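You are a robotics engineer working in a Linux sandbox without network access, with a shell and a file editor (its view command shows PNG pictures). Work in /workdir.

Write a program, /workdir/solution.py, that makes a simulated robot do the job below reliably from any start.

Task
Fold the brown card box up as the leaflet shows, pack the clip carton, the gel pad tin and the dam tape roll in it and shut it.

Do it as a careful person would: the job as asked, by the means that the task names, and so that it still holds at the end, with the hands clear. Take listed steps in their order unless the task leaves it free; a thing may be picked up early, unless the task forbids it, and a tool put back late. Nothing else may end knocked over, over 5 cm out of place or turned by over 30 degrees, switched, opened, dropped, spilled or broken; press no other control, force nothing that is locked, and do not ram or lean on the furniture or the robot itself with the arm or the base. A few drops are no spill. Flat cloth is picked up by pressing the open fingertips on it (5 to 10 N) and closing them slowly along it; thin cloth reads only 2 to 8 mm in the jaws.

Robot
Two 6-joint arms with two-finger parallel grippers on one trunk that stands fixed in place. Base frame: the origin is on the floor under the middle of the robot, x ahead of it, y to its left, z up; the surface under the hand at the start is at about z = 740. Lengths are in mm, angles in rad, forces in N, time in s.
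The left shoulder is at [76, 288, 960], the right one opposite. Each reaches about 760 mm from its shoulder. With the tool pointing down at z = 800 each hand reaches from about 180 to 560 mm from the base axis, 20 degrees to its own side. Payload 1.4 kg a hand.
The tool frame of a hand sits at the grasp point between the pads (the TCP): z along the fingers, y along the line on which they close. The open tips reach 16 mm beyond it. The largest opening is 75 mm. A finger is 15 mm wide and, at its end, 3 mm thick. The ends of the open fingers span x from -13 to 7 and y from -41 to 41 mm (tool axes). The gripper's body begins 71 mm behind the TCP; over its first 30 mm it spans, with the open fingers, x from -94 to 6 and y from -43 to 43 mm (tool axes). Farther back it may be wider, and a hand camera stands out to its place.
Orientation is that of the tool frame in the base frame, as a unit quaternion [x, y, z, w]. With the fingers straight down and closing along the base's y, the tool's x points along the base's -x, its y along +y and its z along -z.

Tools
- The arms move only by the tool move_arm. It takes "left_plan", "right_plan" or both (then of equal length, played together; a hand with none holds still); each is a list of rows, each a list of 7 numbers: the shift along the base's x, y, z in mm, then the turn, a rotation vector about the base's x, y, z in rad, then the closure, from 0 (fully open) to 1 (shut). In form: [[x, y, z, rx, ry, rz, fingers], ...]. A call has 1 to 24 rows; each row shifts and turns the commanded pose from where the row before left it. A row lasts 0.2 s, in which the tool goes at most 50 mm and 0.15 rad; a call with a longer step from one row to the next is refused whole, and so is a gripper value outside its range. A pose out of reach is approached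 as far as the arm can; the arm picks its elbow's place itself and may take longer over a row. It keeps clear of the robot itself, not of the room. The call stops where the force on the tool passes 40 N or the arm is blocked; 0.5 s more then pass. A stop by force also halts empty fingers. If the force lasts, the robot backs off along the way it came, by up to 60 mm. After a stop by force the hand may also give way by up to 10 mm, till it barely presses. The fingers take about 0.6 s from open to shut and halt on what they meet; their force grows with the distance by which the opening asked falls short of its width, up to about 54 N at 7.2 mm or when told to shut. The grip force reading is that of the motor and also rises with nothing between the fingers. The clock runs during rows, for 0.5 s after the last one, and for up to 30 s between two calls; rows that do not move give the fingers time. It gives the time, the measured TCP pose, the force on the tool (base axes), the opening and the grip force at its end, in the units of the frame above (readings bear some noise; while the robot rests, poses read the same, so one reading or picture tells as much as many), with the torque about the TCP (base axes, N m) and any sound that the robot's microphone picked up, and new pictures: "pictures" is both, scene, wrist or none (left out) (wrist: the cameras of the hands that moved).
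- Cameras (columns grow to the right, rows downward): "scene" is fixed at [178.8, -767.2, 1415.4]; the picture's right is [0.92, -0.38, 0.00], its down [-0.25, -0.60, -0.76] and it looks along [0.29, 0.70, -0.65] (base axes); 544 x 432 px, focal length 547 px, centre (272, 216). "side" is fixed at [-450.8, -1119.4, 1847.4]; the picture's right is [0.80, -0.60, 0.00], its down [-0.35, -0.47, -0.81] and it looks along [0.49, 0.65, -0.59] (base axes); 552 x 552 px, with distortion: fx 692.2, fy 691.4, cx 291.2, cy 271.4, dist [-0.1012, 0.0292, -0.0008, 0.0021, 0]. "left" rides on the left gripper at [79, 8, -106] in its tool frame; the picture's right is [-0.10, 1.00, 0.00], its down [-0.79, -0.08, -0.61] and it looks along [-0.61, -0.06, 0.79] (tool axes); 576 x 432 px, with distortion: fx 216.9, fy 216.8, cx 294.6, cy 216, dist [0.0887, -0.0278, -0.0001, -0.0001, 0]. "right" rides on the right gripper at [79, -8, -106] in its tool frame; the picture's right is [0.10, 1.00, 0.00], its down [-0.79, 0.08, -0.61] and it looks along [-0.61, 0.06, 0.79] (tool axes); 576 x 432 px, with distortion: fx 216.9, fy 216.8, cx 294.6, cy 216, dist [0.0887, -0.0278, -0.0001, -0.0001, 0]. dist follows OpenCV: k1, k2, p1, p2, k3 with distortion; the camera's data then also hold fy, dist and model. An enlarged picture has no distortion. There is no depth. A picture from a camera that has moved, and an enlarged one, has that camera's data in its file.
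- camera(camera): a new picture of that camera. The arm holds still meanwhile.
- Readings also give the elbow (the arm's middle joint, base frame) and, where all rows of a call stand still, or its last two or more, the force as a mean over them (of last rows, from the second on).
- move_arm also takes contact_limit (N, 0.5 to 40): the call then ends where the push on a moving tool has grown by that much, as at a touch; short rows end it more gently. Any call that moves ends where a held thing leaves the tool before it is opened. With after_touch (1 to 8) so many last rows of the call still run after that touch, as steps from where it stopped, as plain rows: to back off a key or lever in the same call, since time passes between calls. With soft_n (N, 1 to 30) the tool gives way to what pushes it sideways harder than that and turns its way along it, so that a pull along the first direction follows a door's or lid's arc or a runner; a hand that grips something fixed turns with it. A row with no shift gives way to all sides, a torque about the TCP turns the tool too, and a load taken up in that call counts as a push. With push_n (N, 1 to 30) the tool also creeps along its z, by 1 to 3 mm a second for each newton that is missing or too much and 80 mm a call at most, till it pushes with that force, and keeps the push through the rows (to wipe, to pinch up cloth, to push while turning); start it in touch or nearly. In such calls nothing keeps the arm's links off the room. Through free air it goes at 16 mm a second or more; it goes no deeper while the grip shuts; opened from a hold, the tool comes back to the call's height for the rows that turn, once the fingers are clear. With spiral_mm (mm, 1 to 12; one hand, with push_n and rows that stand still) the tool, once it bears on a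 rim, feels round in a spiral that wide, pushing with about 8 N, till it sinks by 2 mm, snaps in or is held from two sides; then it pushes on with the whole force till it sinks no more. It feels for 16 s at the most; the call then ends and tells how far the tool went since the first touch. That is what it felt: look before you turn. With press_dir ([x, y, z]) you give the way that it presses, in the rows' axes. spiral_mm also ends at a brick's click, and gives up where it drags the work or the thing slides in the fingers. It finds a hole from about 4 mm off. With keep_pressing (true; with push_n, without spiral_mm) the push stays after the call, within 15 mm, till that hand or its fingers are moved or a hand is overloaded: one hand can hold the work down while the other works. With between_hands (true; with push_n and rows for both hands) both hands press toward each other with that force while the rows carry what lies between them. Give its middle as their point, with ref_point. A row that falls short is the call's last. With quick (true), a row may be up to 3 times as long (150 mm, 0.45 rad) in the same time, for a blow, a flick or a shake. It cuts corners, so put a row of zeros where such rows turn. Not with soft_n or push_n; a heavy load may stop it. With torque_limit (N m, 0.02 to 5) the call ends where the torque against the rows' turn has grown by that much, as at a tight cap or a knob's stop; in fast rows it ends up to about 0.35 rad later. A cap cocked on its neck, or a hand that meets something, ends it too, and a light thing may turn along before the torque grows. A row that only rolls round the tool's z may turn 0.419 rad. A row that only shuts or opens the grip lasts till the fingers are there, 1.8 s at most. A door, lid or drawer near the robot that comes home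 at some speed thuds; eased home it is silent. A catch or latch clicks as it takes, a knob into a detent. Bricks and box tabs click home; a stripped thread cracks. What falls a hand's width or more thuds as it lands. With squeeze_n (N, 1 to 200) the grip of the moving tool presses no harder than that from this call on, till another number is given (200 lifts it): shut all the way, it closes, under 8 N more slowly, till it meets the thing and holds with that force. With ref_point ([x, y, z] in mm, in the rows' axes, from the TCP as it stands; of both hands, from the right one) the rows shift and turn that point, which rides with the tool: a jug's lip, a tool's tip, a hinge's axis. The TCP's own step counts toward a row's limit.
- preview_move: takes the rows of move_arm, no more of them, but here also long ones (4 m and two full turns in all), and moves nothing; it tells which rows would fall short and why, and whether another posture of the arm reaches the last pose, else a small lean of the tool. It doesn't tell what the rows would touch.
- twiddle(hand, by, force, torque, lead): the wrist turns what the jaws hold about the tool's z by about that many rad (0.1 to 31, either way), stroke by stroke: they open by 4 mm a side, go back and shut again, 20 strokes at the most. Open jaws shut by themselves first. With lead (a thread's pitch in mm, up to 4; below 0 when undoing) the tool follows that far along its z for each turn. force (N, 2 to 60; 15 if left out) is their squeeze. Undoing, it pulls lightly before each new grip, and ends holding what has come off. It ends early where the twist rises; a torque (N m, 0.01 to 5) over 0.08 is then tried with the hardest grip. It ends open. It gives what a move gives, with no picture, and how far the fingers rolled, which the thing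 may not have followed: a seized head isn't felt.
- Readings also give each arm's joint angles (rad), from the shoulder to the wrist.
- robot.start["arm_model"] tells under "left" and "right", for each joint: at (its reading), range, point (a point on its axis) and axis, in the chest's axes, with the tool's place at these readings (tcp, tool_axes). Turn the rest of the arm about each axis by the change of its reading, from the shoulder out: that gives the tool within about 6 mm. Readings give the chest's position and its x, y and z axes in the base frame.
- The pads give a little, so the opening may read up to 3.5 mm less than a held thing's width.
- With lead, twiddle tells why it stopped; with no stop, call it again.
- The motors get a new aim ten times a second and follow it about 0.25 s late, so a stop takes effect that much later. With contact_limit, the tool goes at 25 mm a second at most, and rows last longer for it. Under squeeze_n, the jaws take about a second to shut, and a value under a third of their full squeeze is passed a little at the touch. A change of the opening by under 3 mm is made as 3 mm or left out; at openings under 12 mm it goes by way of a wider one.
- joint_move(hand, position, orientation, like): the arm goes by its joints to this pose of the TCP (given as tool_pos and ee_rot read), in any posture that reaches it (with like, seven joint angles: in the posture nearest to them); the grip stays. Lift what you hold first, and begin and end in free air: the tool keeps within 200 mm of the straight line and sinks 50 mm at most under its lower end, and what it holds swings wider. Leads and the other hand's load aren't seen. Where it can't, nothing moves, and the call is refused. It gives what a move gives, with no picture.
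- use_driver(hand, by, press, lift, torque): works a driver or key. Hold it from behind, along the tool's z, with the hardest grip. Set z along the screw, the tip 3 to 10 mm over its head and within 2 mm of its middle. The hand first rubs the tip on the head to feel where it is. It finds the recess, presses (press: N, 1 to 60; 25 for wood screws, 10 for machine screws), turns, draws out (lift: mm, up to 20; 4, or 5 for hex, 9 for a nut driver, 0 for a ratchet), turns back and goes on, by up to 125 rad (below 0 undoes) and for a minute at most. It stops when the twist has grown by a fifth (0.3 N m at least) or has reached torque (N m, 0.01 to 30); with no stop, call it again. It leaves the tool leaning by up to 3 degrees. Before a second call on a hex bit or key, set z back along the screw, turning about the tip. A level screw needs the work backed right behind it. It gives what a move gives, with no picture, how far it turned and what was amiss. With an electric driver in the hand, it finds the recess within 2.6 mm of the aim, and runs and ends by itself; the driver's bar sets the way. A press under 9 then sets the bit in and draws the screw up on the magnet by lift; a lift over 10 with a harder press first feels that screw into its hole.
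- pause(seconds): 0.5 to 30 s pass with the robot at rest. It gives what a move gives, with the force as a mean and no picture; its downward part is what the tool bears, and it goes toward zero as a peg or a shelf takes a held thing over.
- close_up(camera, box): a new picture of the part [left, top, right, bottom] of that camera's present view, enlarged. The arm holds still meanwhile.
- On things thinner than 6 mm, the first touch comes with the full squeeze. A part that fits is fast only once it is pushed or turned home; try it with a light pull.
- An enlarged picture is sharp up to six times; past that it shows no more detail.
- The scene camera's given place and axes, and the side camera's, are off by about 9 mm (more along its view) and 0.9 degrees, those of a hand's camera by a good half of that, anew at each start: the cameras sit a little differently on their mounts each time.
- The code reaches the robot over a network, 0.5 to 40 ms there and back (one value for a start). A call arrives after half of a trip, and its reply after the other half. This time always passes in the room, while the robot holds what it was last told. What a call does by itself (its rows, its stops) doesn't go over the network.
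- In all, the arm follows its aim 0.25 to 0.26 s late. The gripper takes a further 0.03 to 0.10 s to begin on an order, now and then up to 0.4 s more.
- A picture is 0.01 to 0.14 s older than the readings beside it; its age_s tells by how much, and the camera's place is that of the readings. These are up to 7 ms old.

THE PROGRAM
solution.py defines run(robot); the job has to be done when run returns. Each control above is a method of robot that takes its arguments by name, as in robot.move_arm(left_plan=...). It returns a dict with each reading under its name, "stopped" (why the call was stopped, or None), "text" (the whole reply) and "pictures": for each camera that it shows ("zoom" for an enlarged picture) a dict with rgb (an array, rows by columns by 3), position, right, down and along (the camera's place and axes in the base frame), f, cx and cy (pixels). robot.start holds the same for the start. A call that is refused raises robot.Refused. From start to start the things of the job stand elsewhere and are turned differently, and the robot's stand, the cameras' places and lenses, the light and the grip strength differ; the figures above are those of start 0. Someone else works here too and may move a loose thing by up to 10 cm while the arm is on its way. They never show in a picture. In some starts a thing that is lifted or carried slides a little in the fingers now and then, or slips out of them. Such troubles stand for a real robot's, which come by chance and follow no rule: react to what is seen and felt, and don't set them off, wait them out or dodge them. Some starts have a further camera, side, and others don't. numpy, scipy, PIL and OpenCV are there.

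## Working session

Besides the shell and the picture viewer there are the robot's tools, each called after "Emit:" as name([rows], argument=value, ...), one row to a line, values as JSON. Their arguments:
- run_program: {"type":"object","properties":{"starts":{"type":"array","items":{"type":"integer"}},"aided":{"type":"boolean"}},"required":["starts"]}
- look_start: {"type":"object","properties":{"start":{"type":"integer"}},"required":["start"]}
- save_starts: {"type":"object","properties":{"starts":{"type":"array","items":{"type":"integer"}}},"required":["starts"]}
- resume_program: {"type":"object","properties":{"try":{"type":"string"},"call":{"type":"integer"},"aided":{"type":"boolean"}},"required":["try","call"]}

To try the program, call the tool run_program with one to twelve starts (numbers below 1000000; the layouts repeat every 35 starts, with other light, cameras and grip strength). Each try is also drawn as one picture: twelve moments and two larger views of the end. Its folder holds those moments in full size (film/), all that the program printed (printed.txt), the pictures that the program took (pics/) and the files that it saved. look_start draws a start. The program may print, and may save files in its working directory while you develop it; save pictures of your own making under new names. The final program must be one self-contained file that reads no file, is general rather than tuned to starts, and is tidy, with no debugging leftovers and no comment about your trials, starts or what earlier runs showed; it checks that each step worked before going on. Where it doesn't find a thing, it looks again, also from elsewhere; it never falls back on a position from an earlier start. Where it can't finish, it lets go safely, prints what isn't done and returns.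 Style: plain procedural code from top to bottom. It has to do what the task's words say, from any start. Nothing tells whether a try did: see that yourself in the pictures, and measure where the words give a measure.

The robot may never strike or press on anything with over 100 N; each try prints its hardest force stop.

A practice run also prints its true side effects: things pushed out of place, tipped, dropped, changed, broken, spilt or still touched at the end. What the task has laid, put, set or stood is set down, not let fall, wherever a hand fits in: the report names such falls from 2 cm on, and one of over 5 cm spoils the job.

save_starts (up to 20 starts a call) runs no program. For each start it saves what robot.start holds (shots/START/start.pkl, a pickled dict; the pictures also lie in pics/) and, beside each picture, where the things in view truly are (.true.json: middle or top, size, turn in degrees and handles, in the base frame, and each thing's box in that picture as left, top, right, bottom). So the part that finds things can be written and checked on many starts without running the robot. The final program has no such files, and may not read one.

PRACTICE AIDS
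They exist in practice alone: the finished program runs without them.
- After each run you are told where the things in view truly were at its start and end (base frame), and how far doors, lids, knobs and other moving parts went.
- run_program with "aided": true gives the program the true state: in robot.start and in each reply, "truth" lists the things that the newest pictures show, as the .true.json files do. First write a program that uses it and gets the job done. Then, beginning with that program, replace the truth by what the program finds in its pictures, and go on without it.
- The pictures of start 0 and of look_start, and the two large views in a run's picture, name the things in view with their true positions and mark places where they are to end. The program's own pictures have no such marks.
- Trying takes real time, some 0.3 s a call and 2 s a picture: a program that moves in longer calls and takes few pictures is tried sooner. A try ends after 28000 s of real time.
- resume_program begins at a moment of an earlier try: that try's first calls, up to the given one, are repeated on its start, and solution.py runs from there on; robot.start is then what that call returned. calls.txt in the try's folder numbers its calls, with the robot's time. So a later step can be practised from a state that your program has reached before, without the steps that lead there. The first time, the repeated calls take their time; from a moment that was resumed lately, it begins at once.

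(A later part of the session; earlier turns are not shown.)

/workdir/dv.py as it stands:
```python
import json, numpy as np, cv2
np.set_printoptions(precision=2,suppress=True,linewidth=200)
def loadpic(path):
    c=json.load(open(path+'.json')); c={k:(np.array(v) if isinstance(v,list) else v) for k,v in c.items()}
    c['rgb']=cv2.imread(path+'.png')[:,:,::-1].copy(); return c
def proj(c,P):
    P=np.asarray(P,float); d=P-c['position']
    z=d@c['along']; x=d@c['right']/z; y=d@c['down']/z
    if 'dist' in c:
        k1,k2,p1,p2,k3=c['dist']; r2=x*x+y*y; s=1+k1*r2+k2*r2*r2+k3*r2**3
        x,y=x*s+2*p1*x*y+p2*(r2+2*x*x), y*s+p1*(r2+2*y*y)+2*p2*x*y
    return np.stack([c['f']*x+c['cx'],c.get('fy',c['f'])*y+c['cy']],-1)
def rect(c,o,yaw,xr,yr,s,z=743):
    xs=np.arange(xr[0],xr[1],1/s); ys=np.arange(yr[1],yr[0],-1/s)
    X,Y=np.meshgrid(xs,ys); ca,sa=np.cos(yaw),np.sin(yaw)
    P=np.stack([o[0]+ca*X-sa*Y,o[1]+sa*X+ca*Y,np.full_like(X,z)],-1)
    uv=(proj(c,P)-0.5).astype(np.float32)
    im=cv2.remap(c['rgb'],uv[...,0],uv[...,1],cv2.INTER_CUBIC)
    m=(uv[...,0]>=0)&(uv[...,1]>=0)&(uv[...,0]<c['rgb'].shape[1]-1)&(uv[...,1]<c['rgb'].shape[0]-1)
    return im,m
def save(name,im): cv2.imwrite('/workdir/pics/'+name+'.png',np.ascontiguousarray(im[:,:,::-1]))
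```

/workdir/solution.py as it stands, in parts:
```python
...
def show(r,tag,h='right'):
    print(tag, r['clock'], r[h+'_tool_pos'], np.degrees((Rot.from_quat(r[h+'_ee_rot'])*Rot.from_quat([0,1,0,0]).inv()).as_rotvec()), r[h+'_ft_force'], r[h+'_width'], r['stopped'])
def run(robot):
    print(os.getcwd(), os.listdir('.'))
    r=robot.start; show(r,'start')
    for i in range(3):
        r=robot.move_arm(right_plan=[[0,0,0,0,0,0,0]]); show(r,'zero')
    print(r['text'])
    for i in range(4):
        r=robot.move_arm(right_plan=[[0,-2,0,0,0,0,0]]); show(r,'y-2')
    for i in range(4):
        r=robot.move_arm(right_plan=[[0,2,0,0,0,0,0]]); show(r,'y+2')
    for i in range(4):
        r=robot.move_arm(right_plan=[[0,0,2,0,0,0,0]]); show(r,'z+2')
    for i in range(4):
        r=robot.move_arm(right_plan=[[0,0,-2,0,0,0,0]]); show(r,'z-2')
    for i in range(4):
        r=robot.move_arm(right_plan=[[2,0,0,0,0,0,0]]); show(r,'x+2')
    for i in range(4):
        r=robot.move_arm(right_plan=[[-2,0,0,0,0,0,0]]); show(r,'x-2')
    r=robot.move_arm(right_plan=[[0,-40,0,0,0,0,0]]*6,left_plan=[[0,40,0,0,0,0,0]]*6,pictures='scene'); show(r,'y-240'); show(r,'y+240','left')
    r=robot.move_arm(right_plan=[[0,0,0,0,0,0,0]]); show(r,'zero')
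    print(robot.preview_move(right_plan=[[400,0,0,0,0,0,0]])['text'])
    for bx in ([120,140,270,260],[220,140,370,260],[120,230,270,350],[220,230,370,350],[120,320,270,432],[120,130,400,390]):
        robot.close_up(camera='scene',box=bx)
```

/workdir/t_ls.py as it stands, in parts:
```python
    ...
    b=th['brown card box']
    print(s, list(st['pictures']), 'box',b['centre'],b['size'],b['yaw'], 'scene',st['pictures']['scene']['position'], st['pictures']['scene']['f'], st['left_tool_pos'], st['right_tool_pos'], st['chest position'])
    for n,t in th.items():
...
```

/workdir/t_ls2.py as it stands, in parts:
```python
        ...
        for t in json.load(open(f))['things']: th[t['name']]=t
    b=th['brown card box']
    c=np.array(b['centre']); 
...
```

View /workdir/pics/rect.png

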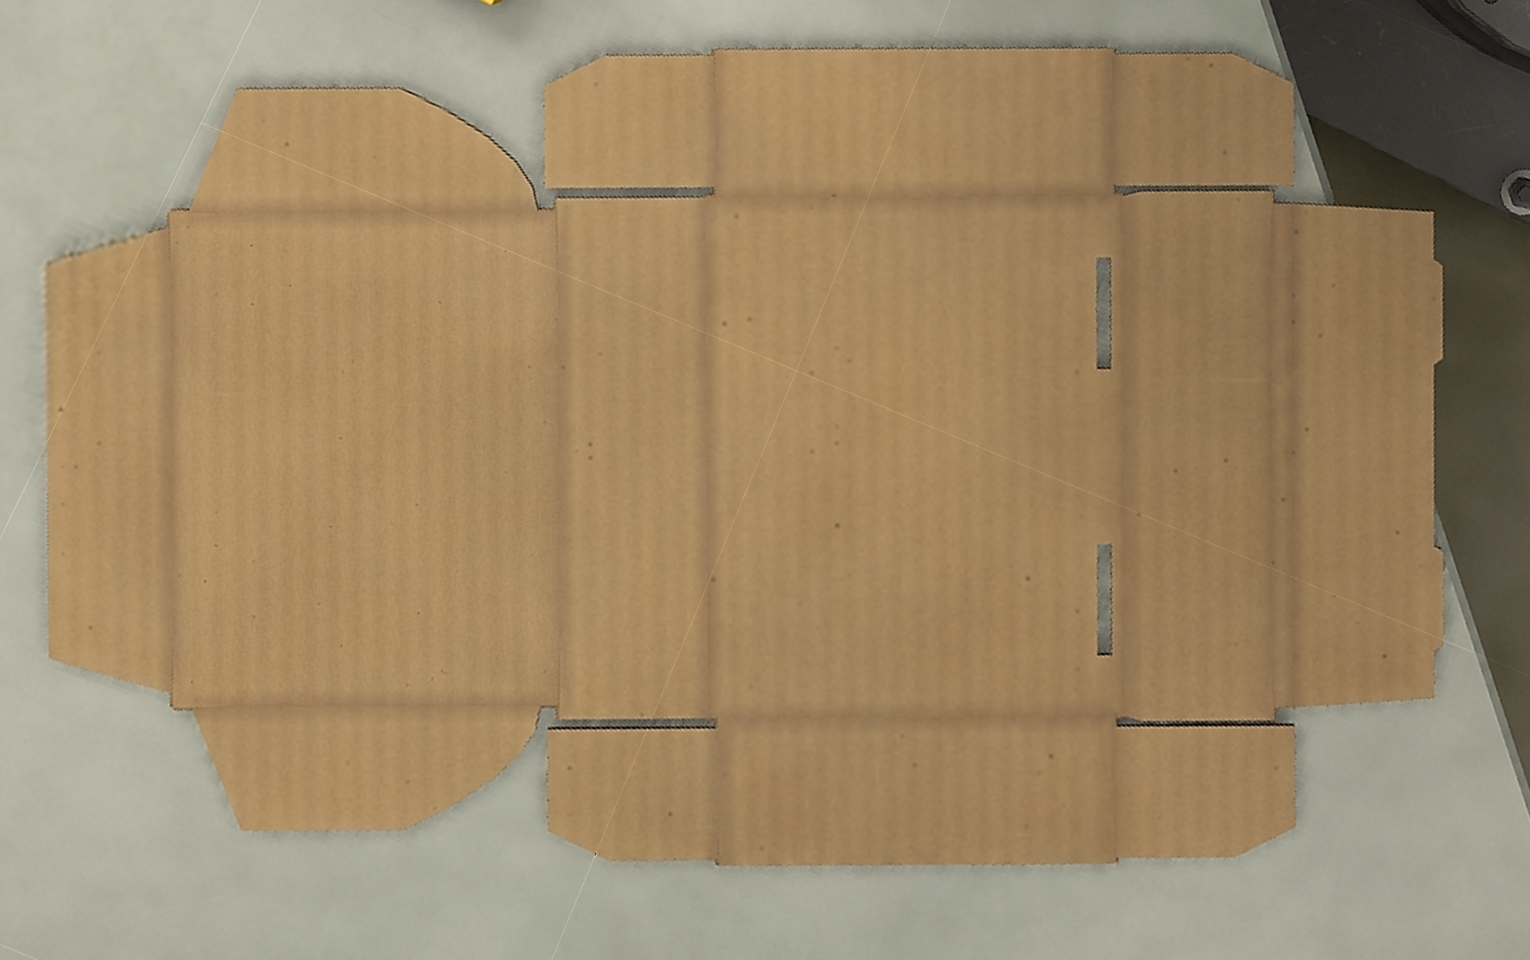

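```bash
cd /workdir; cat > lib0.py <<'EOF'
import numpy as np, cv2, pickle
from scipy.spatial.transform import Rotation as Rot
np.set_printoptions(precision=1,suppress=True,linewidth=200)
S={}
HANDS=('left','right')
DOWN=np.diag([-1.,1,-1])
def rv(v): return Rot.from_rotvec(np.asarray(v,float)).as_matrix()
def rx(d): return rv([np.radians(d),0,0])
def ry(d): return rv([0,np.radians(d),0])
def rz(d): return rv([0,0,np.radians(d)])
def logr(R): return Rot.from_matrix(R).as_rotvec()
def unit(v): v=np.asarray(v,float); return v/np.linalg.norm(v)
def frame(z,y=None,x=None):
    z=unit(z)
    if y is not None:
        x=unit(np.cross(y,z))
    else:
        x=unit(np.asarray(x,float)-z*(z@np.asarray(x,float)))
    return np.column_stack([x,np.cross(z,x),z])
def pose(h):
    r=S['r']; return np.array(r[h+'_tool_pos'],float),Rot.from_quat(r[h+'_ee_rot']).as_matrix()
def init(robot):
    S['robot']=robot; S['r']=robot.start
    S['cmd']={h:pose(h) for h in HANDS}
    S['g']={h:(0. if S['r'][h+'_width']>70 else 1.) for h in HANDS}
    S['truth']={}; note(robot.start)
def note(r):
    for t in r.get('truth',[]) or []: S['truth'][t['name'].replace('brown card box','').strip() or 'box']=t
def rows_for(h,way,speed,turn):
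    p,R=S['cmd'][h]; g=S['g'][h]; out=[]
    for w in way:
        p1=p if w[0] is None else np.asarray(w[0],float); R1=R if w[1] is None else w[1]; g1=g if len(w)<3 or w[2] is None else w[2]
        out.append((p1-p,logr(R1@R.T),g,g1)); p,R,g=p1,R1,g1
    return out
def go(left=None,right=None,speed=40,turn=0.14,hold=0,**kw):
    ways={h:(w if isinstance(w,list) else [w]) for h,w in (('left',left),('right',right)) if w is not None}
    segs={h:rows_for(h,w,speed,turn) for h,w in ways.items()}
    n=max(len(s) for s in segs.values()); rows={h:[] for h in segs}
    for h in segs:
        while len(segs[h])<n: segs[h].append((np.zeros(3),np.zeros(3),segs[h][-1][3],segs[h][-1][3]))
    for i in range(n):
        k=max(int(np.ceil(max(np.linalg.norm(s[i][0])/speed,np.linalg.norm(s[i][1])/turn,1e-6))) for s in segs.values())
        for h,s in segs.items():
            d,w,g0,g1=s[i]
            rows[h]+=[list(d/k)+list(w/k)+[g0+(g1-g0)*(j+1)/k] for j in range(k)]
    for h in rows: rows[h]+=[[0]*6+[rows[h][-1][6]]]*hold
    n=len(next(iter(rows.values()))); pics=kw.pop('pictures',None)
    for i in range(0,n,24):
        a={h+'_plan':[[float(x) for x in row] for row in rows[h][i:i+24]] for h in rows}
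        if pics and i+24>=n: a['pictures']=pics
        r=S['robot'].move_arm(**a,**kw); S['r']=r; note(r)
        for h in rows:
            p,R=S['cmd'][h]
            for row in rows[h][i:i+24]: p=p+np.array(row[:3]); R=rv(row[3:6])@R
            S['cmd'][h]=(p,R); S['g'][h]=rows[h][i:i+24][-1][6]
        if r['stopped'] or 'short' in r['text']:
            print('   STOP',r['stopped'],[l for l in r['text'].split('\n') if 'short' in l or 'sound' in l])
            for h in rows: S['cmd'][h]=pose(h)
            break
    return r
def show(tag,*hs):
    r=S['r']
    for h in hs or HANDS:
        p,R=pose(h); c,Rc=S['cmd'][h]
        print(tag,h[0],'t',r['clock'],'p',p,'lag',c-p,np.degrees(logr(Rc@R.T)),'F',r[h+'_ft_force'],'w',r[h+'_width'])
def angles():
    return {k:t['now'] for k,t in S['truth'].items() if 'now' in t and abs(t['now'])>0.6}
def cam(name='scene'):
    r=S['robot'].camera(camera=name); note(r); return r['pictures'][name]
def proj(c,P):
    P=np.asarray(P,float); d=P-c['position']
    z=d@c['along']; x=d@c['right']/z; y=d@c['down']/z
    if c.get('dist') is not None:
        k1,k2,p1,p2,k3=c['dist']; r2=x*x+y*y; s=1+k1*r2+k2*r2*r2+k3*r2**3
        x,y=x*s+2*p1*x*y+p2*(r2+2*x*x), y*s+p1*(r2+2*y*y)+2*p2*x*y
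    return np.stack([c['f']*x+c['cx'],c.get('fy',c['f'])*y+c['cy']],-1)
def zoom(P,rad,name='scene'):
    c=S.setdefault('fixed',{}).get(name)
    if c is None: c=S['fixed'][name]=S['robot'].start['pictures'].get(name) if name in S['robot'].start.get('pictures',{}) else cam(name)
    u,v=proj(c,P); k=rad*c['f']/((np.asarray(P)-c['position'])@c['along']); H,W=c['rgb'].shape[:2]
    a=k*W/H; u=np.clip(u,a,W-a); v=np.clip(v,k,H-k)
    r=S['robot'].close_up(camera=name,box=[int(max(0,u-a)),int(max(0,v-k)),int(min(W,u+a)),int(min(H,v+k))]); note(r)
    return r['pictures']['zoom']
EOF
cat > mk.sh <<'EOF'
#!/bin/bash
cat "$@" > /workdir/solution.py
EOF
chmod +x mk.sh
cat > e1.py <<'EOF'
def run(robot):
    init(robot)
    c=robot.start['pictures']['scene']
    go(left=([330,330,950],DOWN),right=([400,-200,930],DOWN))
    P=np.array([420,-250,900.])
    log=[]
    def shot(R,g,tag):
        go(right=(P,R,g),hold=3); show(tag,'right')
        p,Rm=pose('right')
        z=zoom(p+Rm@[-20,0,-60],120); z2=zoom(p+Rm@[-10,0,-20],65)
        log.append((tag,S['r'],z,z2))
    v=unit(P-c['position'])
    R1=frame([0,-0.0,-1]-v*(v@[0,0,-1]),y=v)
    shot(R1,0,'side')
    shot(R1,1,'side shut')
    R2=R1@rz(-90)
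    shot(R2,0,'a'); shot(R2,1,'a shut')
    R3=R1@rz(-45); shot(R3,0,'45')
    R3=R1@rz(70); shot(R3,0,'70'); shot(R3,1,'70')
    go(right=(P,DOWN,1),hold=3,pictures='wrist'); log.append(('w',S['r'],None,None))
    go(right=(P,DOWN,0.5),hold=3,pictures='wrist'); log.append(('w',S['r'],None,None))
    pickle.dump(log,open('log.pkl','wb'))
EOF
./mk.sh lib0.py e1.py
```

```text
(no output)
```

Emit:
run_program(starts=[0])

```text
start 0: the program ran to its end; ended at 15 s after 24 calls; force stops 0; side effects: none; picture: runs/005_start0/film.png
truly, at the start (base frame, mm): brown card box middle [493.0, -165.0, 741.0], turned -3.0 degrees; clip carton middle [290.0, 75.0, 750.0], turned 175.0 degrees; brown card box inside top [493.0, -164.0, 743.0], turned -3.0 degrees; gel pad tin middle [468.0, -421.0, 749.0], turned 92.0 degrees; dam tape roll middle [348.0, 253.0, 749.0], turned -4.0 degrees; brown card box left side middle [382.0, -159.0, 741.0], turned to -0.0 degrees (shut 90.0, open 0.0); brown card box left front ear middle [377.0, -254.0, 741.0], turned to -0.0 degrees (shut 90.0, open 0.0); brown card box left lid wing middle [403.0, 25.0, 741.0], turned to 0.0 degrees (shut 90.0, open 0.0); brown card box left back ear middle [387.0, -66.0, 741.0], turned to 0.0 degrees (shut 90.0, open 0.0); brown card box front wall middle [487.0, -259.0, 741.0], turned to -0.0 degrees (shut 90.0, open 0.0); brown card box wall top middle [486.0, -287.0, 741.0], turned to -0.0 degrees (shut 90.0, open 0.0); brown card box lid flap middle [507.0, 101.0, 741.0], turned to 0.0 degrees (shut 90.0, open 0.0); brown card box lid middle [503.0, 17.0, 741.0], turned to -0.0 degrees (shut 90.0, open 0.0); brown card box inner wall middle [484.0, -314.0,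 741.0], turned to 0.0 degrees (shut 90.0, open 0.0); brown card box back wall middle [498.0, -72.0, 741.0], turned to -0.0 degrees (shut 90.0, open 0.0); brown card box right side middle [604.0, -171.0, 741.0], turned to -0.0 degrees (shut 90.0, open 0.0)
truly, at the end (base frame, mm): brown card box middle [493.0, -165.0, 741.0], turned -3.0 degrees; clip carton middle [290.0, 75.0, 750.0], turned 175.0 degrees; brown card box inside top [493.0, -164.0, 743.0], turned -3.0 degrees; gel pad tin middle [468.0, -421.0, 749.0], turned 92.0 degrees; dam tape roll middle [348.0, 253.0, 749.0], turned -4.0 degrees; brown card box left front ear middle [377.0, -254.0, 741.0], turned to -0.0 degrees (shut 90.0, open 0.0); brown card box front wall middle [487.0, -259.0, 741.0], turned to -0.0 degrees (shut 90.0, open 0.0); brown card box wall top middle [486.0, -287.0, 741.0], turned to -0.0 degrees (shut 90.0, open 0.0); brown card box inner wall middle [484.0, -314.0, 741.0], turned to 0.0 degrees (shut 90.0, open 0.0); brown card box left side middle [382.0, -159.0, 741.0], turned to -0.0 degrees (shut 90.0, open 0.0); brown card box right front ear middle [598.0, -266.0, 741.0], turned to -0.0 degrees (shut 90.0, open 0.0); brown card box left back ear middle [387.0, -66.0, 741.0], turned to 0.0 degrees (shut 90.0, open 0.0); brown card box back wall middle [498.0, -72.0, 741.0], turned to -0.0 degrees (shut 90.0, open 0.0); brown card box right side middle [604.0, -171.0, 741.0], turned to -0.0 degrees (shut 90.0, open 0.0); brown card box right back ear middle [609.0, -78.0, 741.0], turned to 0.0 degrees (shut 90.0, open 0.0); brown card box left lid wing middle [403.0, 25.0, 741.0], turned to 0.0 degrees (shut 90.0, open 0.0)
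truly, parts that move: brown card box left side turns from 90 (shut) to 0 (open) degrees: -0 at the start, -0 to -0 on the way, -0 at the end; brown card box left front ear turns from 90 (shut) to 0 (open) degrees: -0 at the start, -0 to -0 on the way, -0 at the end; brown card box left lid wing turns from 90 (shut) to 0 (open) degrees: 0 at the start, 0 to 0 on the way, 0 at the end; brown card box left back ear turns from 90 (shut) to 0 (open) degrees: 0 at the start, 0 to 0 on the way, 0 at the end; brown card box front wall turns from 90 (shut) to 0 (open) degrees: -0 at the start, -0 to -0 on the way, -0 at the end; brown card box wall top turns from 90 (shut) to 0 (open) degrees: -0 at the start, -0 to -0 on the way, -0 at the end; brown card box lid flap turns from 90 (shut) to 0 (open) degrees: 0 at the start, 0 to 0 on the way, 0 at the end; brown card box lid turns from 90 (shut) to 0 (open) degrees: -0 at the start, -0 to -0 on the way, -0 at the end
   STOP None ['right hand out of reach, approached as far as the arm can: row 5 (row 5: joint 4 at its end (1 is at the shoulder); short by 7.0 mm and 0.105 rad)']
side r t 3.7 p [ 410.9 -229.7  912.5] lag [0. 0. 0.] [0. 0. 0.] F [-8.8, -4.0, -1.7] w 74.9
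   STOP None ['right hand out of reach, approached as far as the arm can: row 1 (row 1: joint 4 at its end (1 is at the shoulder); short by 7.0 mm and 0.105 rad)']
side shut r t 5.1 p [ 410.8 -231.4  912.5] lag [0. 0. 0.] [0. 0. 0.] F [-8.0, -2.9, -2.0] w 50.0
   STOP None ['right hand out of reach, approached as far as the arm can: row 1 (row 1: joint 4 at its end (1 is at the shoulder); short by 2.0 mm and 0.07 rad)']
a r t 6.4 p [ 410.  -233.   911.1] lag [0. 0. 0.] [0. 0. 0.] F [-6.4, -3.0, -1.4] w 6.6
   STOP None ['right hand out of reach, approached as far as the arm can: row 1 (row 1: joint 4 at its end (1 is at the shoulder); short by 2.0 mm and 0.07 rad)']
a shut r t 7.7 p [ 408.9 -234.4  910.2] lag [0. 0. 0.] [0. 0. 0.] F [-7.0, -1.4, -1.0] w 66.8
   STOP None ['right hand out of reach, approached as far as the arm can: row 1 (row 1: joint 4 at its end (1 is at the shoulder); short by 3.0 mm and 0.105 rad)']
45 r t 8.5 p [ 409.  -235.4  909.1] lag [0. 0. 0.] [0. 0. 0.] F [-5.6, -2.2, 0.8] w 15.0
   STOP None ['right hand out of reach, approached as far as the arm can: row 3 (row 3: joint 4 at its end (1 is at the shoulder); short by 2.0 mm and 0.07 rad)']
70 r t 9.7 p [ 414.2 -236.1  904.2] lag [0. 0. 0.] [0. 0. 0.] F [3.3, 0.3, 1.6] w 74.9
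   STOP None ['right hand out of reach, approached as far as the arm can: row 2 (row 2: joint 4 at its end (1 is at the shoulder); short by 2.0 mm and 0.07 rad)']
70 r t 10.7 p [ 412.1 -238.3  895.9] lag [0. 0. 0.] [0. 0. 0.] F [4.5, 2.5, 0.9] w 58.4
```

```bash
cd /workdir; cat > kin.py <<'EOF'
import numpy as np, pickle
from scipy.spatial.transform import Rotation as Rot
def _rv(a,t):
    K=np.array([[0,-a[2],a[1]],[a[2],0,-a[0]],[-a[1],a[0],0]]); return np.eye(3)+np.sin(t)*K+(1-np.cos(t))*K@K
def fkm(m,q):
    R=np.eye(3); t=np.zeros(3); pts=[]; axs=[]
    for i in range(7):
        a=np.array(m['axis'][i],float); p=np.array(m['point'][i],float)
        if np.linalg.norm(a)>0: a/=np.linalg.norm(a)
        pts.append(R@p+t+[0,0,960]); axs.append(R@a)
        Ri=_rv(a,q[i]-m['at'][i]); t=t+R@(p-Ri@p); R=R@Ri
    return R@np.array(m['tcp'])+t+[0,0,960], R@np.array(m['tool_axes']).T, np.array(pts), np.array(axs)
if __name__=='__main__':
    np.set_printoptions(precision=2,suppress=True,linewidth=200)
    for s in (0,7):
      st=pickle.load(open(f'shots/{s}/start.pkl','rb'))
      for h in ('left','right'):
        m=st['arm_model'][h]
        p,R,pts,axs=fkm(m,[0,0,0,np.pi/2,0,np.pi/2,0])
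        print(h,p,'\n',R,'\n',np.c_[pts,axs])
EOF
python3 kin.py
```

```text
left [ 565.28  299.99 1240.03] 
 [[ 0. -0.  1.]
 [ 0.  1.  0.]
 [-1.  0.  0.]] 
 [[  60.    300.    919.1     0.      0.     -1.  ]
 [  79.96  299.99  960.     -0.      1.      0.  ]
 [  79.96  299.99  960.      0.      0.      0.  ]
 [  79.99  300.03 1224.04   -0.      1.     -0.  ]
 [ 325.    299.92 1284.01   -0.      1.     -0.  ]
 [ 398.98  299.96 1323.49   -0.     -0.      1.  ]
 [ 434.3   300.01 1284.     -1.     -0.     -0.  ]]
right [ 565.27 -299.95 1240.04] 
 [[-0. -0.  1.]
 [-0.  1.  0.]
 [-1. -0.  0.]] 
 [[  60.   -300.    919.1     0.      0.      1.  ]
 [  79.99 -299.97  960.     -0.      1.      0.  ]
 [  79.99 -299.97  960.      0.      0.      0.  ]
 [  80.01 -299.98 1224.06   -0.      1.     -0.  ]
 [ 325.   -299.99 1284.03   -0.      1.      0.  ]
 [ 398.99 -299.99 1323.51    0.      0.     -1.  ]
 [ 434.3  -299.97 1284.06    1.      0.      0.  ]]
left [ 565.32  299.96 1239.92] 
 [[-0.  0.  1.]
 [ 0.  1.  0.]
 [-1.  0. -0.]] 
 [[  60.    300.    919.1     0.      0.     -1.  ]
 [  79.96  299.99  960.      0.      1.      0.  ]
 [  79.96  299.99  960.      0.      0.      0.  ]
 [  80.01  300.01 1223.98    0.      1.      0.  ]
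 [ 325.03  299.93 1283.99    0.      1.     -0.  ]
 [ 399.    300.   1323.42    0.     -0.      1.  ]
 [ 434.33  299.95 1283.98   -1.     -0.      0.  ]]
right [ 565.34 -300.01 1239.99] 
 [[-0.  0.  1.]
 [-0.  1. -0.]
 [-1. -0. -0.]] 
 [[  60.   -300.    919.1     0.      0.      1.  ]
 [  80.02 -299.96  960.      0.      1.      0.  ]
 [  80.02 -299.96  960.      0.      0.      0.  ]
 [  80.   -300.02 1224.01    0.      1.     -0.  ]
 [ 325.   -300.05 1284.03    0.      1.     -0.  ]
 [ 399.08 -300.05 1323.5     0.     -0.     -1.  ]
 [ 434.31 -300.03 1284.01    1.     -0.     -0.  ]]
```

```bash
cd /workdir; cat > lib_ik.py <<'EOF'
R0=np.array([[0,0,1.],[0,1,0],[-1,0,0]])
SIDE={'left':1,'right':-1}
def ik(h,p,R):
    """Joint angles (yaw, shoulder, elbow, wrist pitch, wrist yaw, roll) and the margin to the nearest limit (rad)."""
    W=np.asarray(p,float)-166.3*R[:,2]-44*R[:,0]-[60,300*SIDE[h],960]
    yaw=np.arctan2(W[1],W[0]); M=rv([0,0,-yaw])@R@R0.T
    psi=np.arcsin(np.clip(M[1,0],-1,1)); th=np.arctan2(-M[2,0],M[0,0]); phi=np.arctan2(-M[1,2],M[1,1])
    a=np.hypot(W[0],W[1])-20-74*np.cos(th); b=W[2]+74*np.sin(th); d=np.hypot(a,b)
    L1,L2=264,252.24
    if d>L1+L2-1: return None,-(d-L1-L2+1)/200-.01
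    up=np.arctan2(b,a)+np.arccos((L1*L1+d*d-L2*L2)/(2*L1*d))
    fore=np.arctan2(b-L1*np.sin(up),a-L1*np.cos(up))-np.arctan2(60,245)
    q2=np.pi/2-up; q4=-fore-q2+np.pi/2; q5=th+fore
    q=np.array([yaw,q2,q4,q5,psi,phi])
    m=min(q2+1.536,2.059-q2,q4-0.035,3.054-q4,1.536-abs(q5),1.536-abs(psi),2.059-abs(phi))
    return q,m
EOF
cat > t2.py <<'EOF'
exec(open('lib0.py').read()); exec(open('lib_ik.py').read())
np.set_printoptions(precision=3)
st=pickle.load(open('shots/0/start.pkl','rb'))
for h in HANDS:
    print(ik(h,st[h+'_tool_pos'],Rot.from_quat(st[h+'_ee_rot']).as_matrix()), st[h+'_joint angles'])
c=st['pictures']['scene']
for P in ([420,-250,900.],[400,-250,820],[450,-250,850],[380,-300,830]):
    P=np.array(P);v=unit(P-c['position'])
    R1=frame([0,-0.0,-1]-v*(v@[0,0,-1]),y=v)
    for R in (R1,R1@rz(-90),R1@rz(-45),R1@rz(70),R1@rz(90)): print(P,ik('right',P,R))
EOF
python3 t2.py
```

```text
(array([-0.632,  0.425,  1.413,  1.296,  0.007, -0.624]), np.float64(0.2398626048663044)) [0.632, 0.424, 0.0, 1.415, 1.295, 1.578, 0.623]
(array([0.314, 0.277, 1.62 , 1.238, 0.013, 0.308]), np.float64(0.29827442425501327)) [0.314, 0.278, 0.0, 1.618, 1.239, 1.559, 0.309]
[ 420. -250.  900.] (array([ 0.288,  1.073,  0.735,  1.873, -0.526,  0.873]), np.float64(-0.3372746248911307))
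[ 420. -250.  900.] (array([ 0.405,  1.054,  0.896,  1.784, -0.463, -0.585]), np.float64(-0.24795413895918728))
[ 420. -250.  900.] (array([ 0.343,  1.141,  0.689,  1.877, -0.497,  0.141]), np.float64(-0.3405282028074932))
[ 420. -250.  900.] (array([ 0.279,  0.81 ,  1.11 ,  1.757, -0.53 ,  2.086]), np.float64(-0.2210156348401524))
[ 420. -250.  900.] (array([ 0.299,  0.752,  1.204,  1.73 , -0.52 ,  2.455]), np.float64(-0.395990475544826))
[ 400 -250  820] (array([ 0.324,  1.107,  1.041,  1.607, -0.573,  0.915]), np.float64(-0.07129363068867))
[ 400 -250  820] (array([ 0.442,  1.144,  1.114,  1.554, -0.503, -0.546]), np.float64(-0.01776738322091198))
[ 400 -250  820] (array([ 0.378,  1.186,  0.982,  1.614, -0.542,  0.181]), np.float64(-0.07841299446671912))
[ 400 -250  820] (array([ 0.32 ,  0.88 ,  1.354,  1.519, -0.576,  2.132]), np.float64(-0.07285650876989802))
[ 400 -250  820] (array([ 0.341,  0.833,  1.434,  1.497, -0.564,  2.502]), np.float64(-0.44282098803512193))
[ 450 -250  850] (None, np.float64(-0.06388321007726006))
[ 450 -250  850] (None, np.float64(-0.022791617365580236))
[ 450 -250  850] (None, np.float64(-0.09015491656448943))
[ 450 -250  850] (array([ 0.263,  1.052,  0.881,  1.789, -0.536,  2.131]), np.float64(-0.25327501558340537))
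[ 450 -250  850] (array([ 0.282,  0.983,  1.006,  1.743, -0.526,  2.499]), np.float64(-0.4403856784198972))
[ 380 -300  830] (array([ 0.234,  0.964,  1.301,  1.48 , -0.65 ,  0.85 ]), np.float64(0.056412988385792895))
[ 380 -300  830] (array([ 0.356,  1.   ,  1.394,  1.419, -0.577, -0.601]), np.float64(0.11678212593195614))
[ 380 -300  830] (array([ 0.291,  1.031,  1.277,  1.469, -0.617,  0.122]), np.float64(0.06666343914530559))
[ 380 -300  830] (array([ 0.223,  0.759,  1.547,  1.431, -0.656,  2.059]), np.float64(-0.0003069698831055234))
[ 380 -300  830] (array([ 0.243,  0.715,  1.621,  1.414, -0.645,  2.429]), np.float64(-0.3702906386118592))
```

```bash
cd /workdir; cat > e1.py <<'EOF'
def run(robot):
    init(robot)
    c=robot.start['pictures']['scene']
    go(left=([330,400,950],DOWN))
    P=np.array([480,-120,1150.])
    log=[]
    def shot(R,g,tag):
        print(ik('right',P,R))
        go(right=(P,R,g),hold=4); show(tag,'right')
        p,Rm=pose('right')
        z=zoom(p+Rm@[-20,0,-70],130); z2=zoom(p+Rm@[-10,0,-20],60)
        log.append((tag,S['r'],z,z2))
    v=unit(P-c['position'])
    z=np.array([1,0.3,0.]); z=z-v*(v@z)
    R1=frame(z,x=v)
    shot(R1,0,'x')
    shot(R1,1,'x shut')
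    shot(R1@rz(90),1,'y shut')
    shot(R1@rz(90),0,'y')
    shot(R1@rz(-50),0,'-50')
    shot(R1@rz(-90),0,'-90')
    shot(R1@rz(-110),1,'-110')
    go(right=(P,R1,1),hold=3,pictures='wrist'); log.append(('w',S['r'],None,None))
    go(right=(P,R1,0.5),hold=3,pictures='wrist'); log.append(('w',S['r'],None,None))
    pickle.dump(log,open('log.pkl','wb'))
EOF
./mk.sh lib0.py lib_ik.py e1.py
```

```text
(no output)
```

Emit:
run_program(starts=[7], aided=true)

```text
start 7: the program ran to its end; ended at 29 s after 24 calls; force stops 0; side effects: none; picture: runs/006_start7/film.png
truly, at the start (base frame, mm): brown card box middle [429.0, 87.0, 741.0], turned -108.0 degrees; clip carton middle [501.0, -139.0, 750.0], turned 42.0 degrees; brown card box inside top [431.0, 86.0, 743.0], turned -108.0 degrees; gel pad tin middle [424.0, -242.0, 749.0], turned -121.0 degrees; dam tape roll middle [474.0, 362.0, 749.0], turned 108.0 degrees; brown card box left front ear middle [373.0, 222.0, 741.0], turned to -0.0 degrees (shut 90.0, open 0.0); brown card box front wall middle [340.0, 116.0, 741.0], turned to -0.0 degrees (shut 90.0, open 0.0); brown card box wall top middle [314.0, 125.0, 741.0], turned to -0.0 degrees (shut 90.0, open 0.0); brown card box inner wall middle [287.0, 133.0, 741.0], turned to -0.0 degrees (shut 90.0, open 0.0); brown card box right front ear middle [304.0, 11.0, 741.0], turned to -0.0 degrees (shut 90.0, open 0.0); brown card box right side middle [395.0, -19.0, 741.0], turned to 0.0 degrees (shut 90.0, open 0.0); brown card box left side middle [464.0, 192.0, 741.0], turned to 0.0 degrees (shut 90.0, open 0.0); brown card box right back ear middle [483.0, -48.0, 741.0], turned to 0.0 degrees (shut 90.0, open 0.0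); brown card box left back ear middle [552.0, 163.0, 741.0], turned to 0.0 degrees (shut 90.0, open 0.0); brown card box back wall middle [518.0, 58.0, 741.0], turned to -0.0 degrees (shut 90.0, open 0.0); brown card box right lid wing middle [574.0, -66.0, 741.0], turned to 0.0 degrees (shut 90.0, open 0.0)
truly, at the end (base frame, mm): brown card box middle [429.0, 87.0, 741.0], turned -108.0 degrees; clip carton middle [501.0, -139.0, 750.0], turned 42.0 degrees; brown card box inside top [431.0, 86.0, 743.0], turned -108.0 degrees; gel pad tin middle [424.0, -242.0, 749.0], turned -121.0 degrees; dam tape roll middle [474.0, 362.0, 749.0], turned 108.0 degrees; brown card box left front ear middle [373.0, 222.0, 741.0], turned to -0.0 degrees (shut 90.0, open 0.0); brown card box left side middle [464.0, 192.0, 741.0], turned to 0.0 degrees (shut 90.0, open 0.0); brown card box inner wall middle [287.0, 133.0, 741.0], turned to -0.0 degrees (shut 90.0, open 0.0); brown card box wall top middle [314.0, 125.0, 741.0], turned to -0.0 degrees (shut 90.0, open 0.0); brown card box front wall middle [340.0, 116.0, 741.0], turned to -0.0 degrees (shut 90.0, open 0.0); brown card box left back ear middle [552.0, 163.0, 741.0], turned to 0.0 degrees (shut 90.0, open 0.0); brown card box right back ear middle [483.0, -48.0, 741.0], turned to 0.0 degrees (shut 90.0, open 0.0); brown card box right lid wing middle [574.0, -66.0, 741.0], turned to 0.0 degrees (shut 90.0, open 0.0); brown card box right side middle [395.0, -19.0, 741.0], turned to 0.0 degrees (shut 90.0, open 0.0); brown card box right front ear middle [304.0, 11.0, 741.0], turned to -0.0 degrees (shut 90.0, open 0.0); brown card box back wall middle [518.0, 58.0, 741.0], turned to -0.0 degrees (shut 90.0,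 open 0.0)
truly, parts that move: brown card box left front ear turns from 90 (shut) to 0 (open) degrees: -0 at the start, -0 to -0 on the way, -0 at the end; brown card box front wall turns from 90 (shut) to 0 (open) degrees: -0 at the start, -0 to -0 on the way, -0 at the end; brown card box wall top turns from 90 (shut) to 0 (open) degrees: -0 at the start, -0 to -0 on the way, -0 at the end; brown card box inner wall turns from 90 (shut) to 0 (open) degrees: -0 at the start, -0 to -0 on the way, -0 at the end; brown card box right front ear turns from 90 (shut) to 0 (open) degrees: -0 at the start, -0 to -0 on the way, -0 at the end; brown card box right side turns from 90 (shut) to 0 (open) degrees: 0 at the start, 0 to 0 on the way, 0 at the end; brown card box left side turns from 90 (shut) to 0 (open) degrees: 0 at the start, 0 to 0 on the way, 0 at the end; brown card box right back ear turns from 90 (shut) to 0 (open) degrees: 0 at the start, 0 to 0 on the way, 0 at the end
(array([ 0.5, -0.2,  2.3, -0.7, -0.2, -0.1]), np.float64(0.7676323468402928))
x r t 5.8 p [ 478.8 -120.5 1158.3] lag [ 1.2  0.5 -8.3] [-0.7  0.2  0.3] F [0.0, 0.1, 3.1] w 75.1
(array([ 0.5, -0.2,  2.3, -0.7, -0.2, -0.1]), np.float64(0.7676323468402928))
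x shut r t 7.9 p [ 478.2 -119.6 1158.6] lag [ 1.8 -0.4 -8.6] [-0.8  0.6  0.2] F [0.6, -0.3, 2.6] w 0.0
(array([ 0.3, -0.1,  2.4, -0.9,  0. ,  1.5]), np.float64(0.5934470257842333))
y shut r t 11.8 p [ 479.3 -119.7 1157.2] lag [ 0.7 -0.3 -7.2] [0.4 0.6 0.5] F [-0.3, 0.3, 3.5] w 0.0
(array([ 0.3, -0.1,  2.4, -0.9,  0. ,  1.5]), np.float64(0.5934470257842333))
y r t 13.8 p [ 479.8 -120.  1157.1] lag [ 0.2  0.  -7.1] [0.2 0.8 0.2] F [0.4, 0.1, 3.5] w 74.8
(array([ 0.6, -0.1,  2.3, -0.8, -0.3, -1. ]), np.float64(0.7011620505168707))
-50 r t 18.8 p [ 479.1 -120.9 1150.4] lag [ 0.9  0.9 -0.4] [-0.2 -0.6 -0.5] F [-1.7, -2.2, 2.1] w 74.8
(array([ 0.6, -0. ,  2.4, -1. , -0.3, -1.7]), np.float64(0.32449683026100606))
-90 r t 21.2 p [ 479.6 -121.  1157.9] lag [ 0.4  1.  -7.9] [-0.7  0.3 -0.2] F [0.9, 0.5, 4.1] w 74.8
(array([ 0.6,  0. ,  2.4, -1. , -0.3, -2.1]), np.float64(-0.021215758526166528))
-110 r t 23.2 p [ 480.  -122.  1156.1] lag [ 0.   2.  -6.1] [-3.6 -1.3 -0.3] F [-0.4, -0.2, 3.1] w 0.0
```

```bash
cd /workdir; cat > t3.py <<'EOF'
from dv import *
import pickle
from scipy.spatial.transform import Rotation as Rot
log=pickle.load(open('runs/006_start7/log.pkl','rb'))
ims=[];ims2=[]
for tag,r,z,z2 in log:
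    if z is None: continue
    ims.append(z['rgb']); ims2.append(z2['rgb'])
def gam(im): return (255*(im/255.)**0.55).astype(np.uint8)
save('g1',gam(np.vstack([np.hstack([ims[0],ims[1],ims[2]]),np.hstack([ims[4],ims[5],ims[6]])])))
save('g2',gam(np.vstack([np.hstack([ims2[0],ims2[1],ims2[2]]),np.hstack([ims2[4],ims2[5],log[-2][1]['pictures']['right']['rgb'][:,16:560]])])))
EOF
python3 t3.py
```

```text
(no output)
```

View /workdir/pics/g1.png

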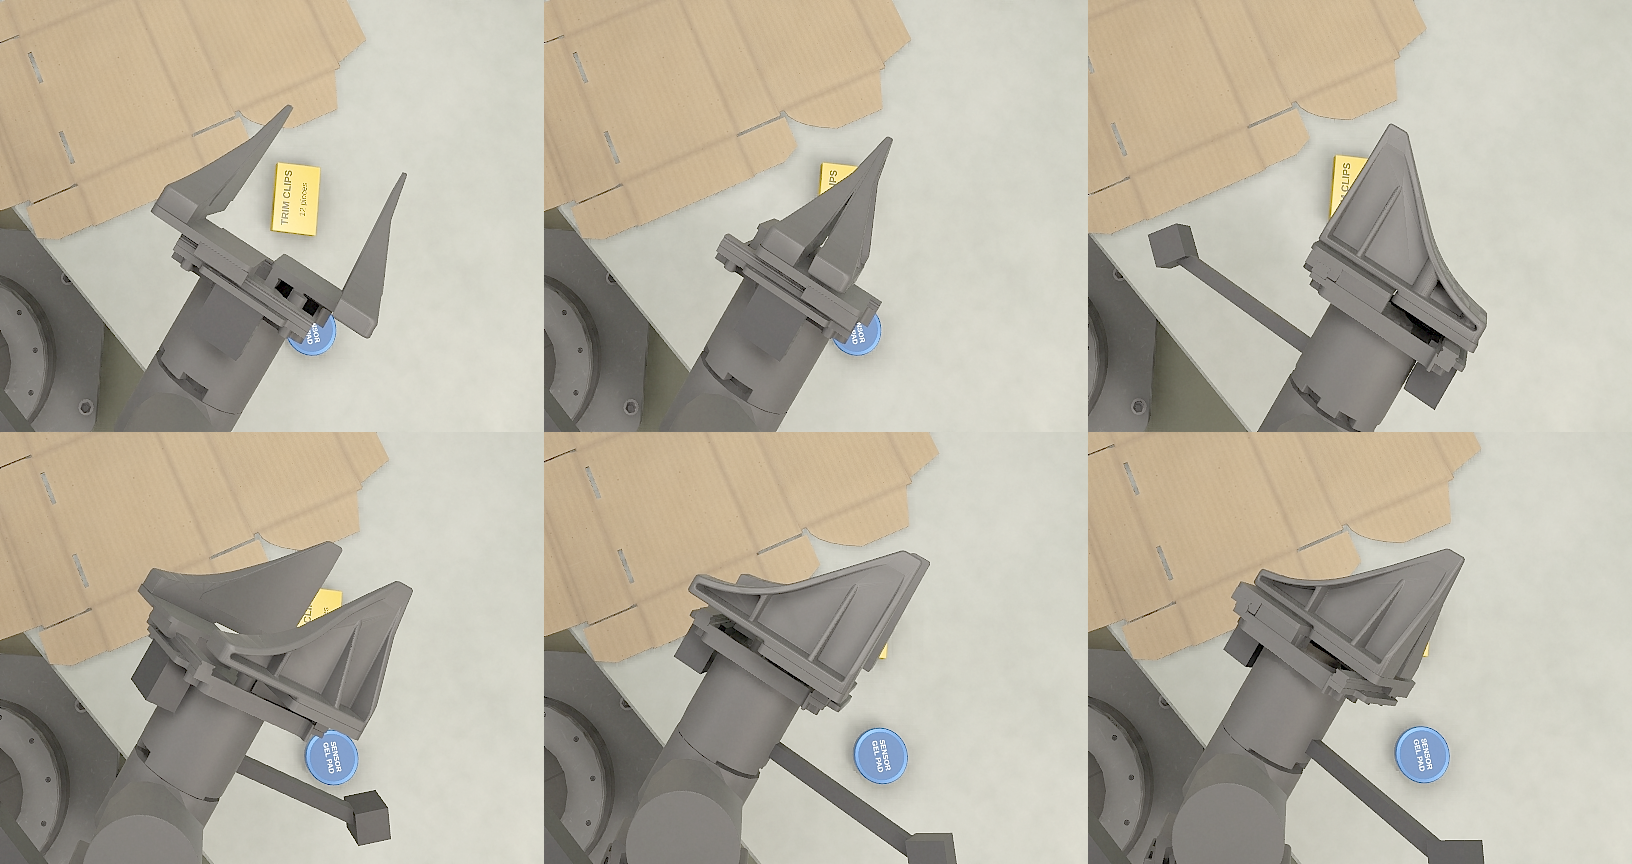

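View /workdir/pics/g2.png

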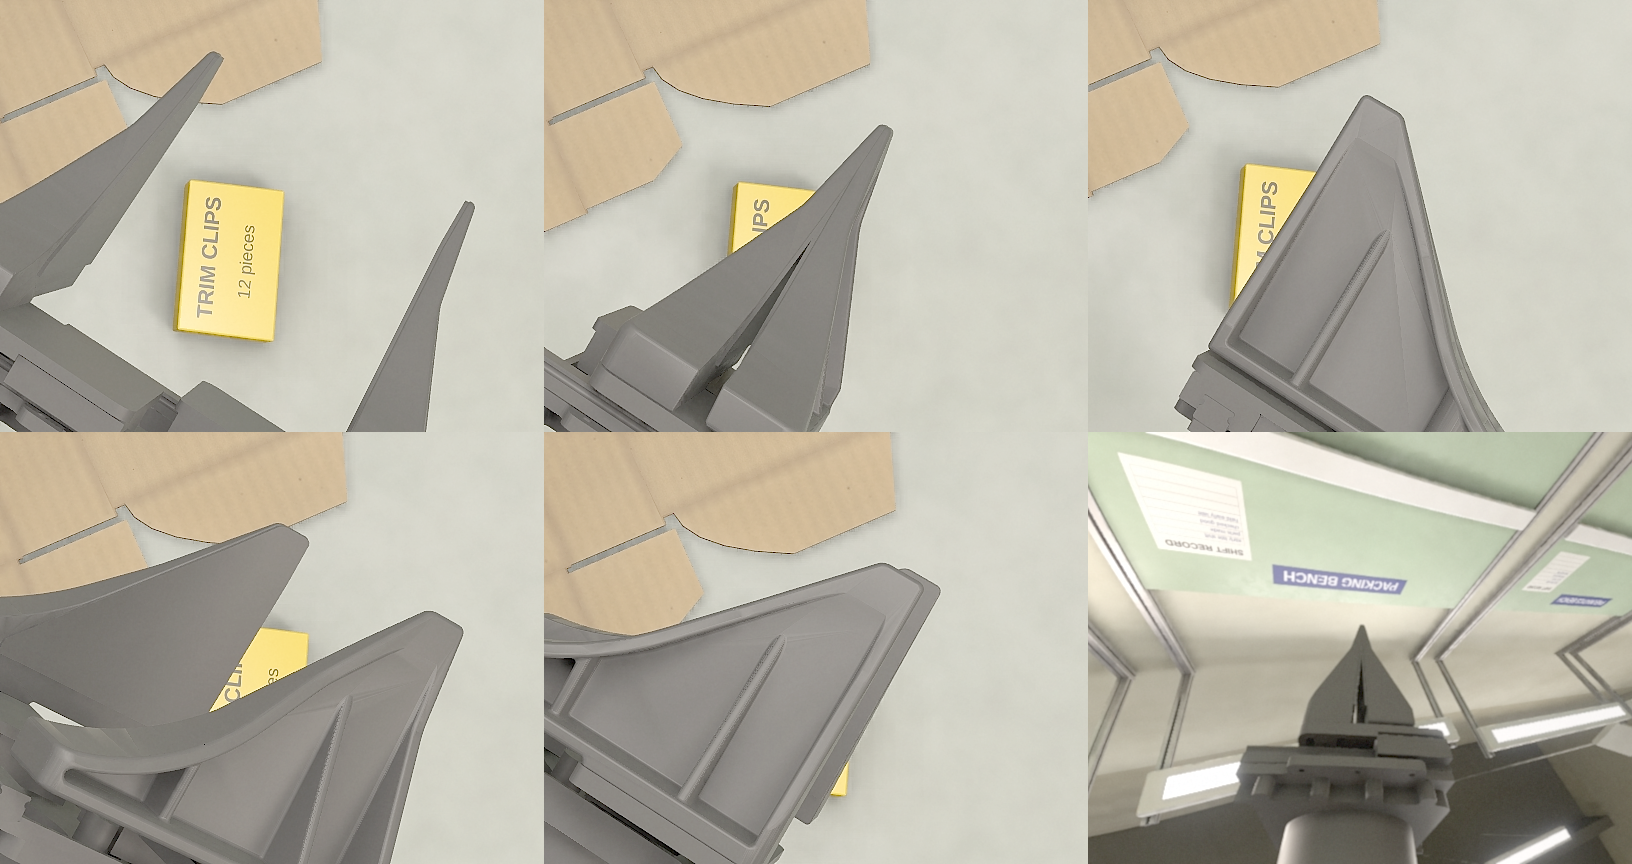

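```bash
cd /workdir; cat > t3.py <<'EOF'
from dv import *
import pickle
from scipy.spatial.transform import Rotation as Rot
log=pickle.load(open('runs/006_start7/log.pkl','rb'))
def gam(im): return (255*(im/255.)**0.55).astype(np.uint8)
def view(k,ax,off,rng):
    tag,r,z,z2=log[k]; p=np.array(r['right_tool_pos']); R=Rot.from_quat(r['right_ee_rot']).as_matrix()
    s=3.5
    A,Z=np.meshgrid(np.arange(rng[0],rng[1],1/s),np.arange(40,-190,-1/s))
    P=p+A[...,None]*R[:,ax]+Z[...,None]*R[:,2]+off*R[:,1-ax]
    uv=(proj(z,P)-.5).astype(np.float32); im=gam(cv2.remap(z['rgb'],uv[...,0],uv[...,1],cv2.INTER_CUBIC))
    for a in range(int(np.ceil(rng[0]/20))*20,rng[1],20):
        x=int((a-rng[0])*s); cv2.line(im,(x,0),(x,2000),(255,0,0),1); cv2.putText(im,str(a),(x+2,12),0,.4,(0,0,255))
    for zz in range(40,-190,-20):
        y=int((40-zz)*s); cv2.line(im,(0,y),(2000,y),(255,0,0),1); cv2.putText(im,str(zz),(2,y-2),0,.4,(0,0,255))
    return im
save('g3',np.hstack([view(2,0,0,(-120,110)),view(0,1,0,(-80,80)),view(1,1,0,(-60,60))]))
EOF
python3 t3.py
```

```text
(no output)
```

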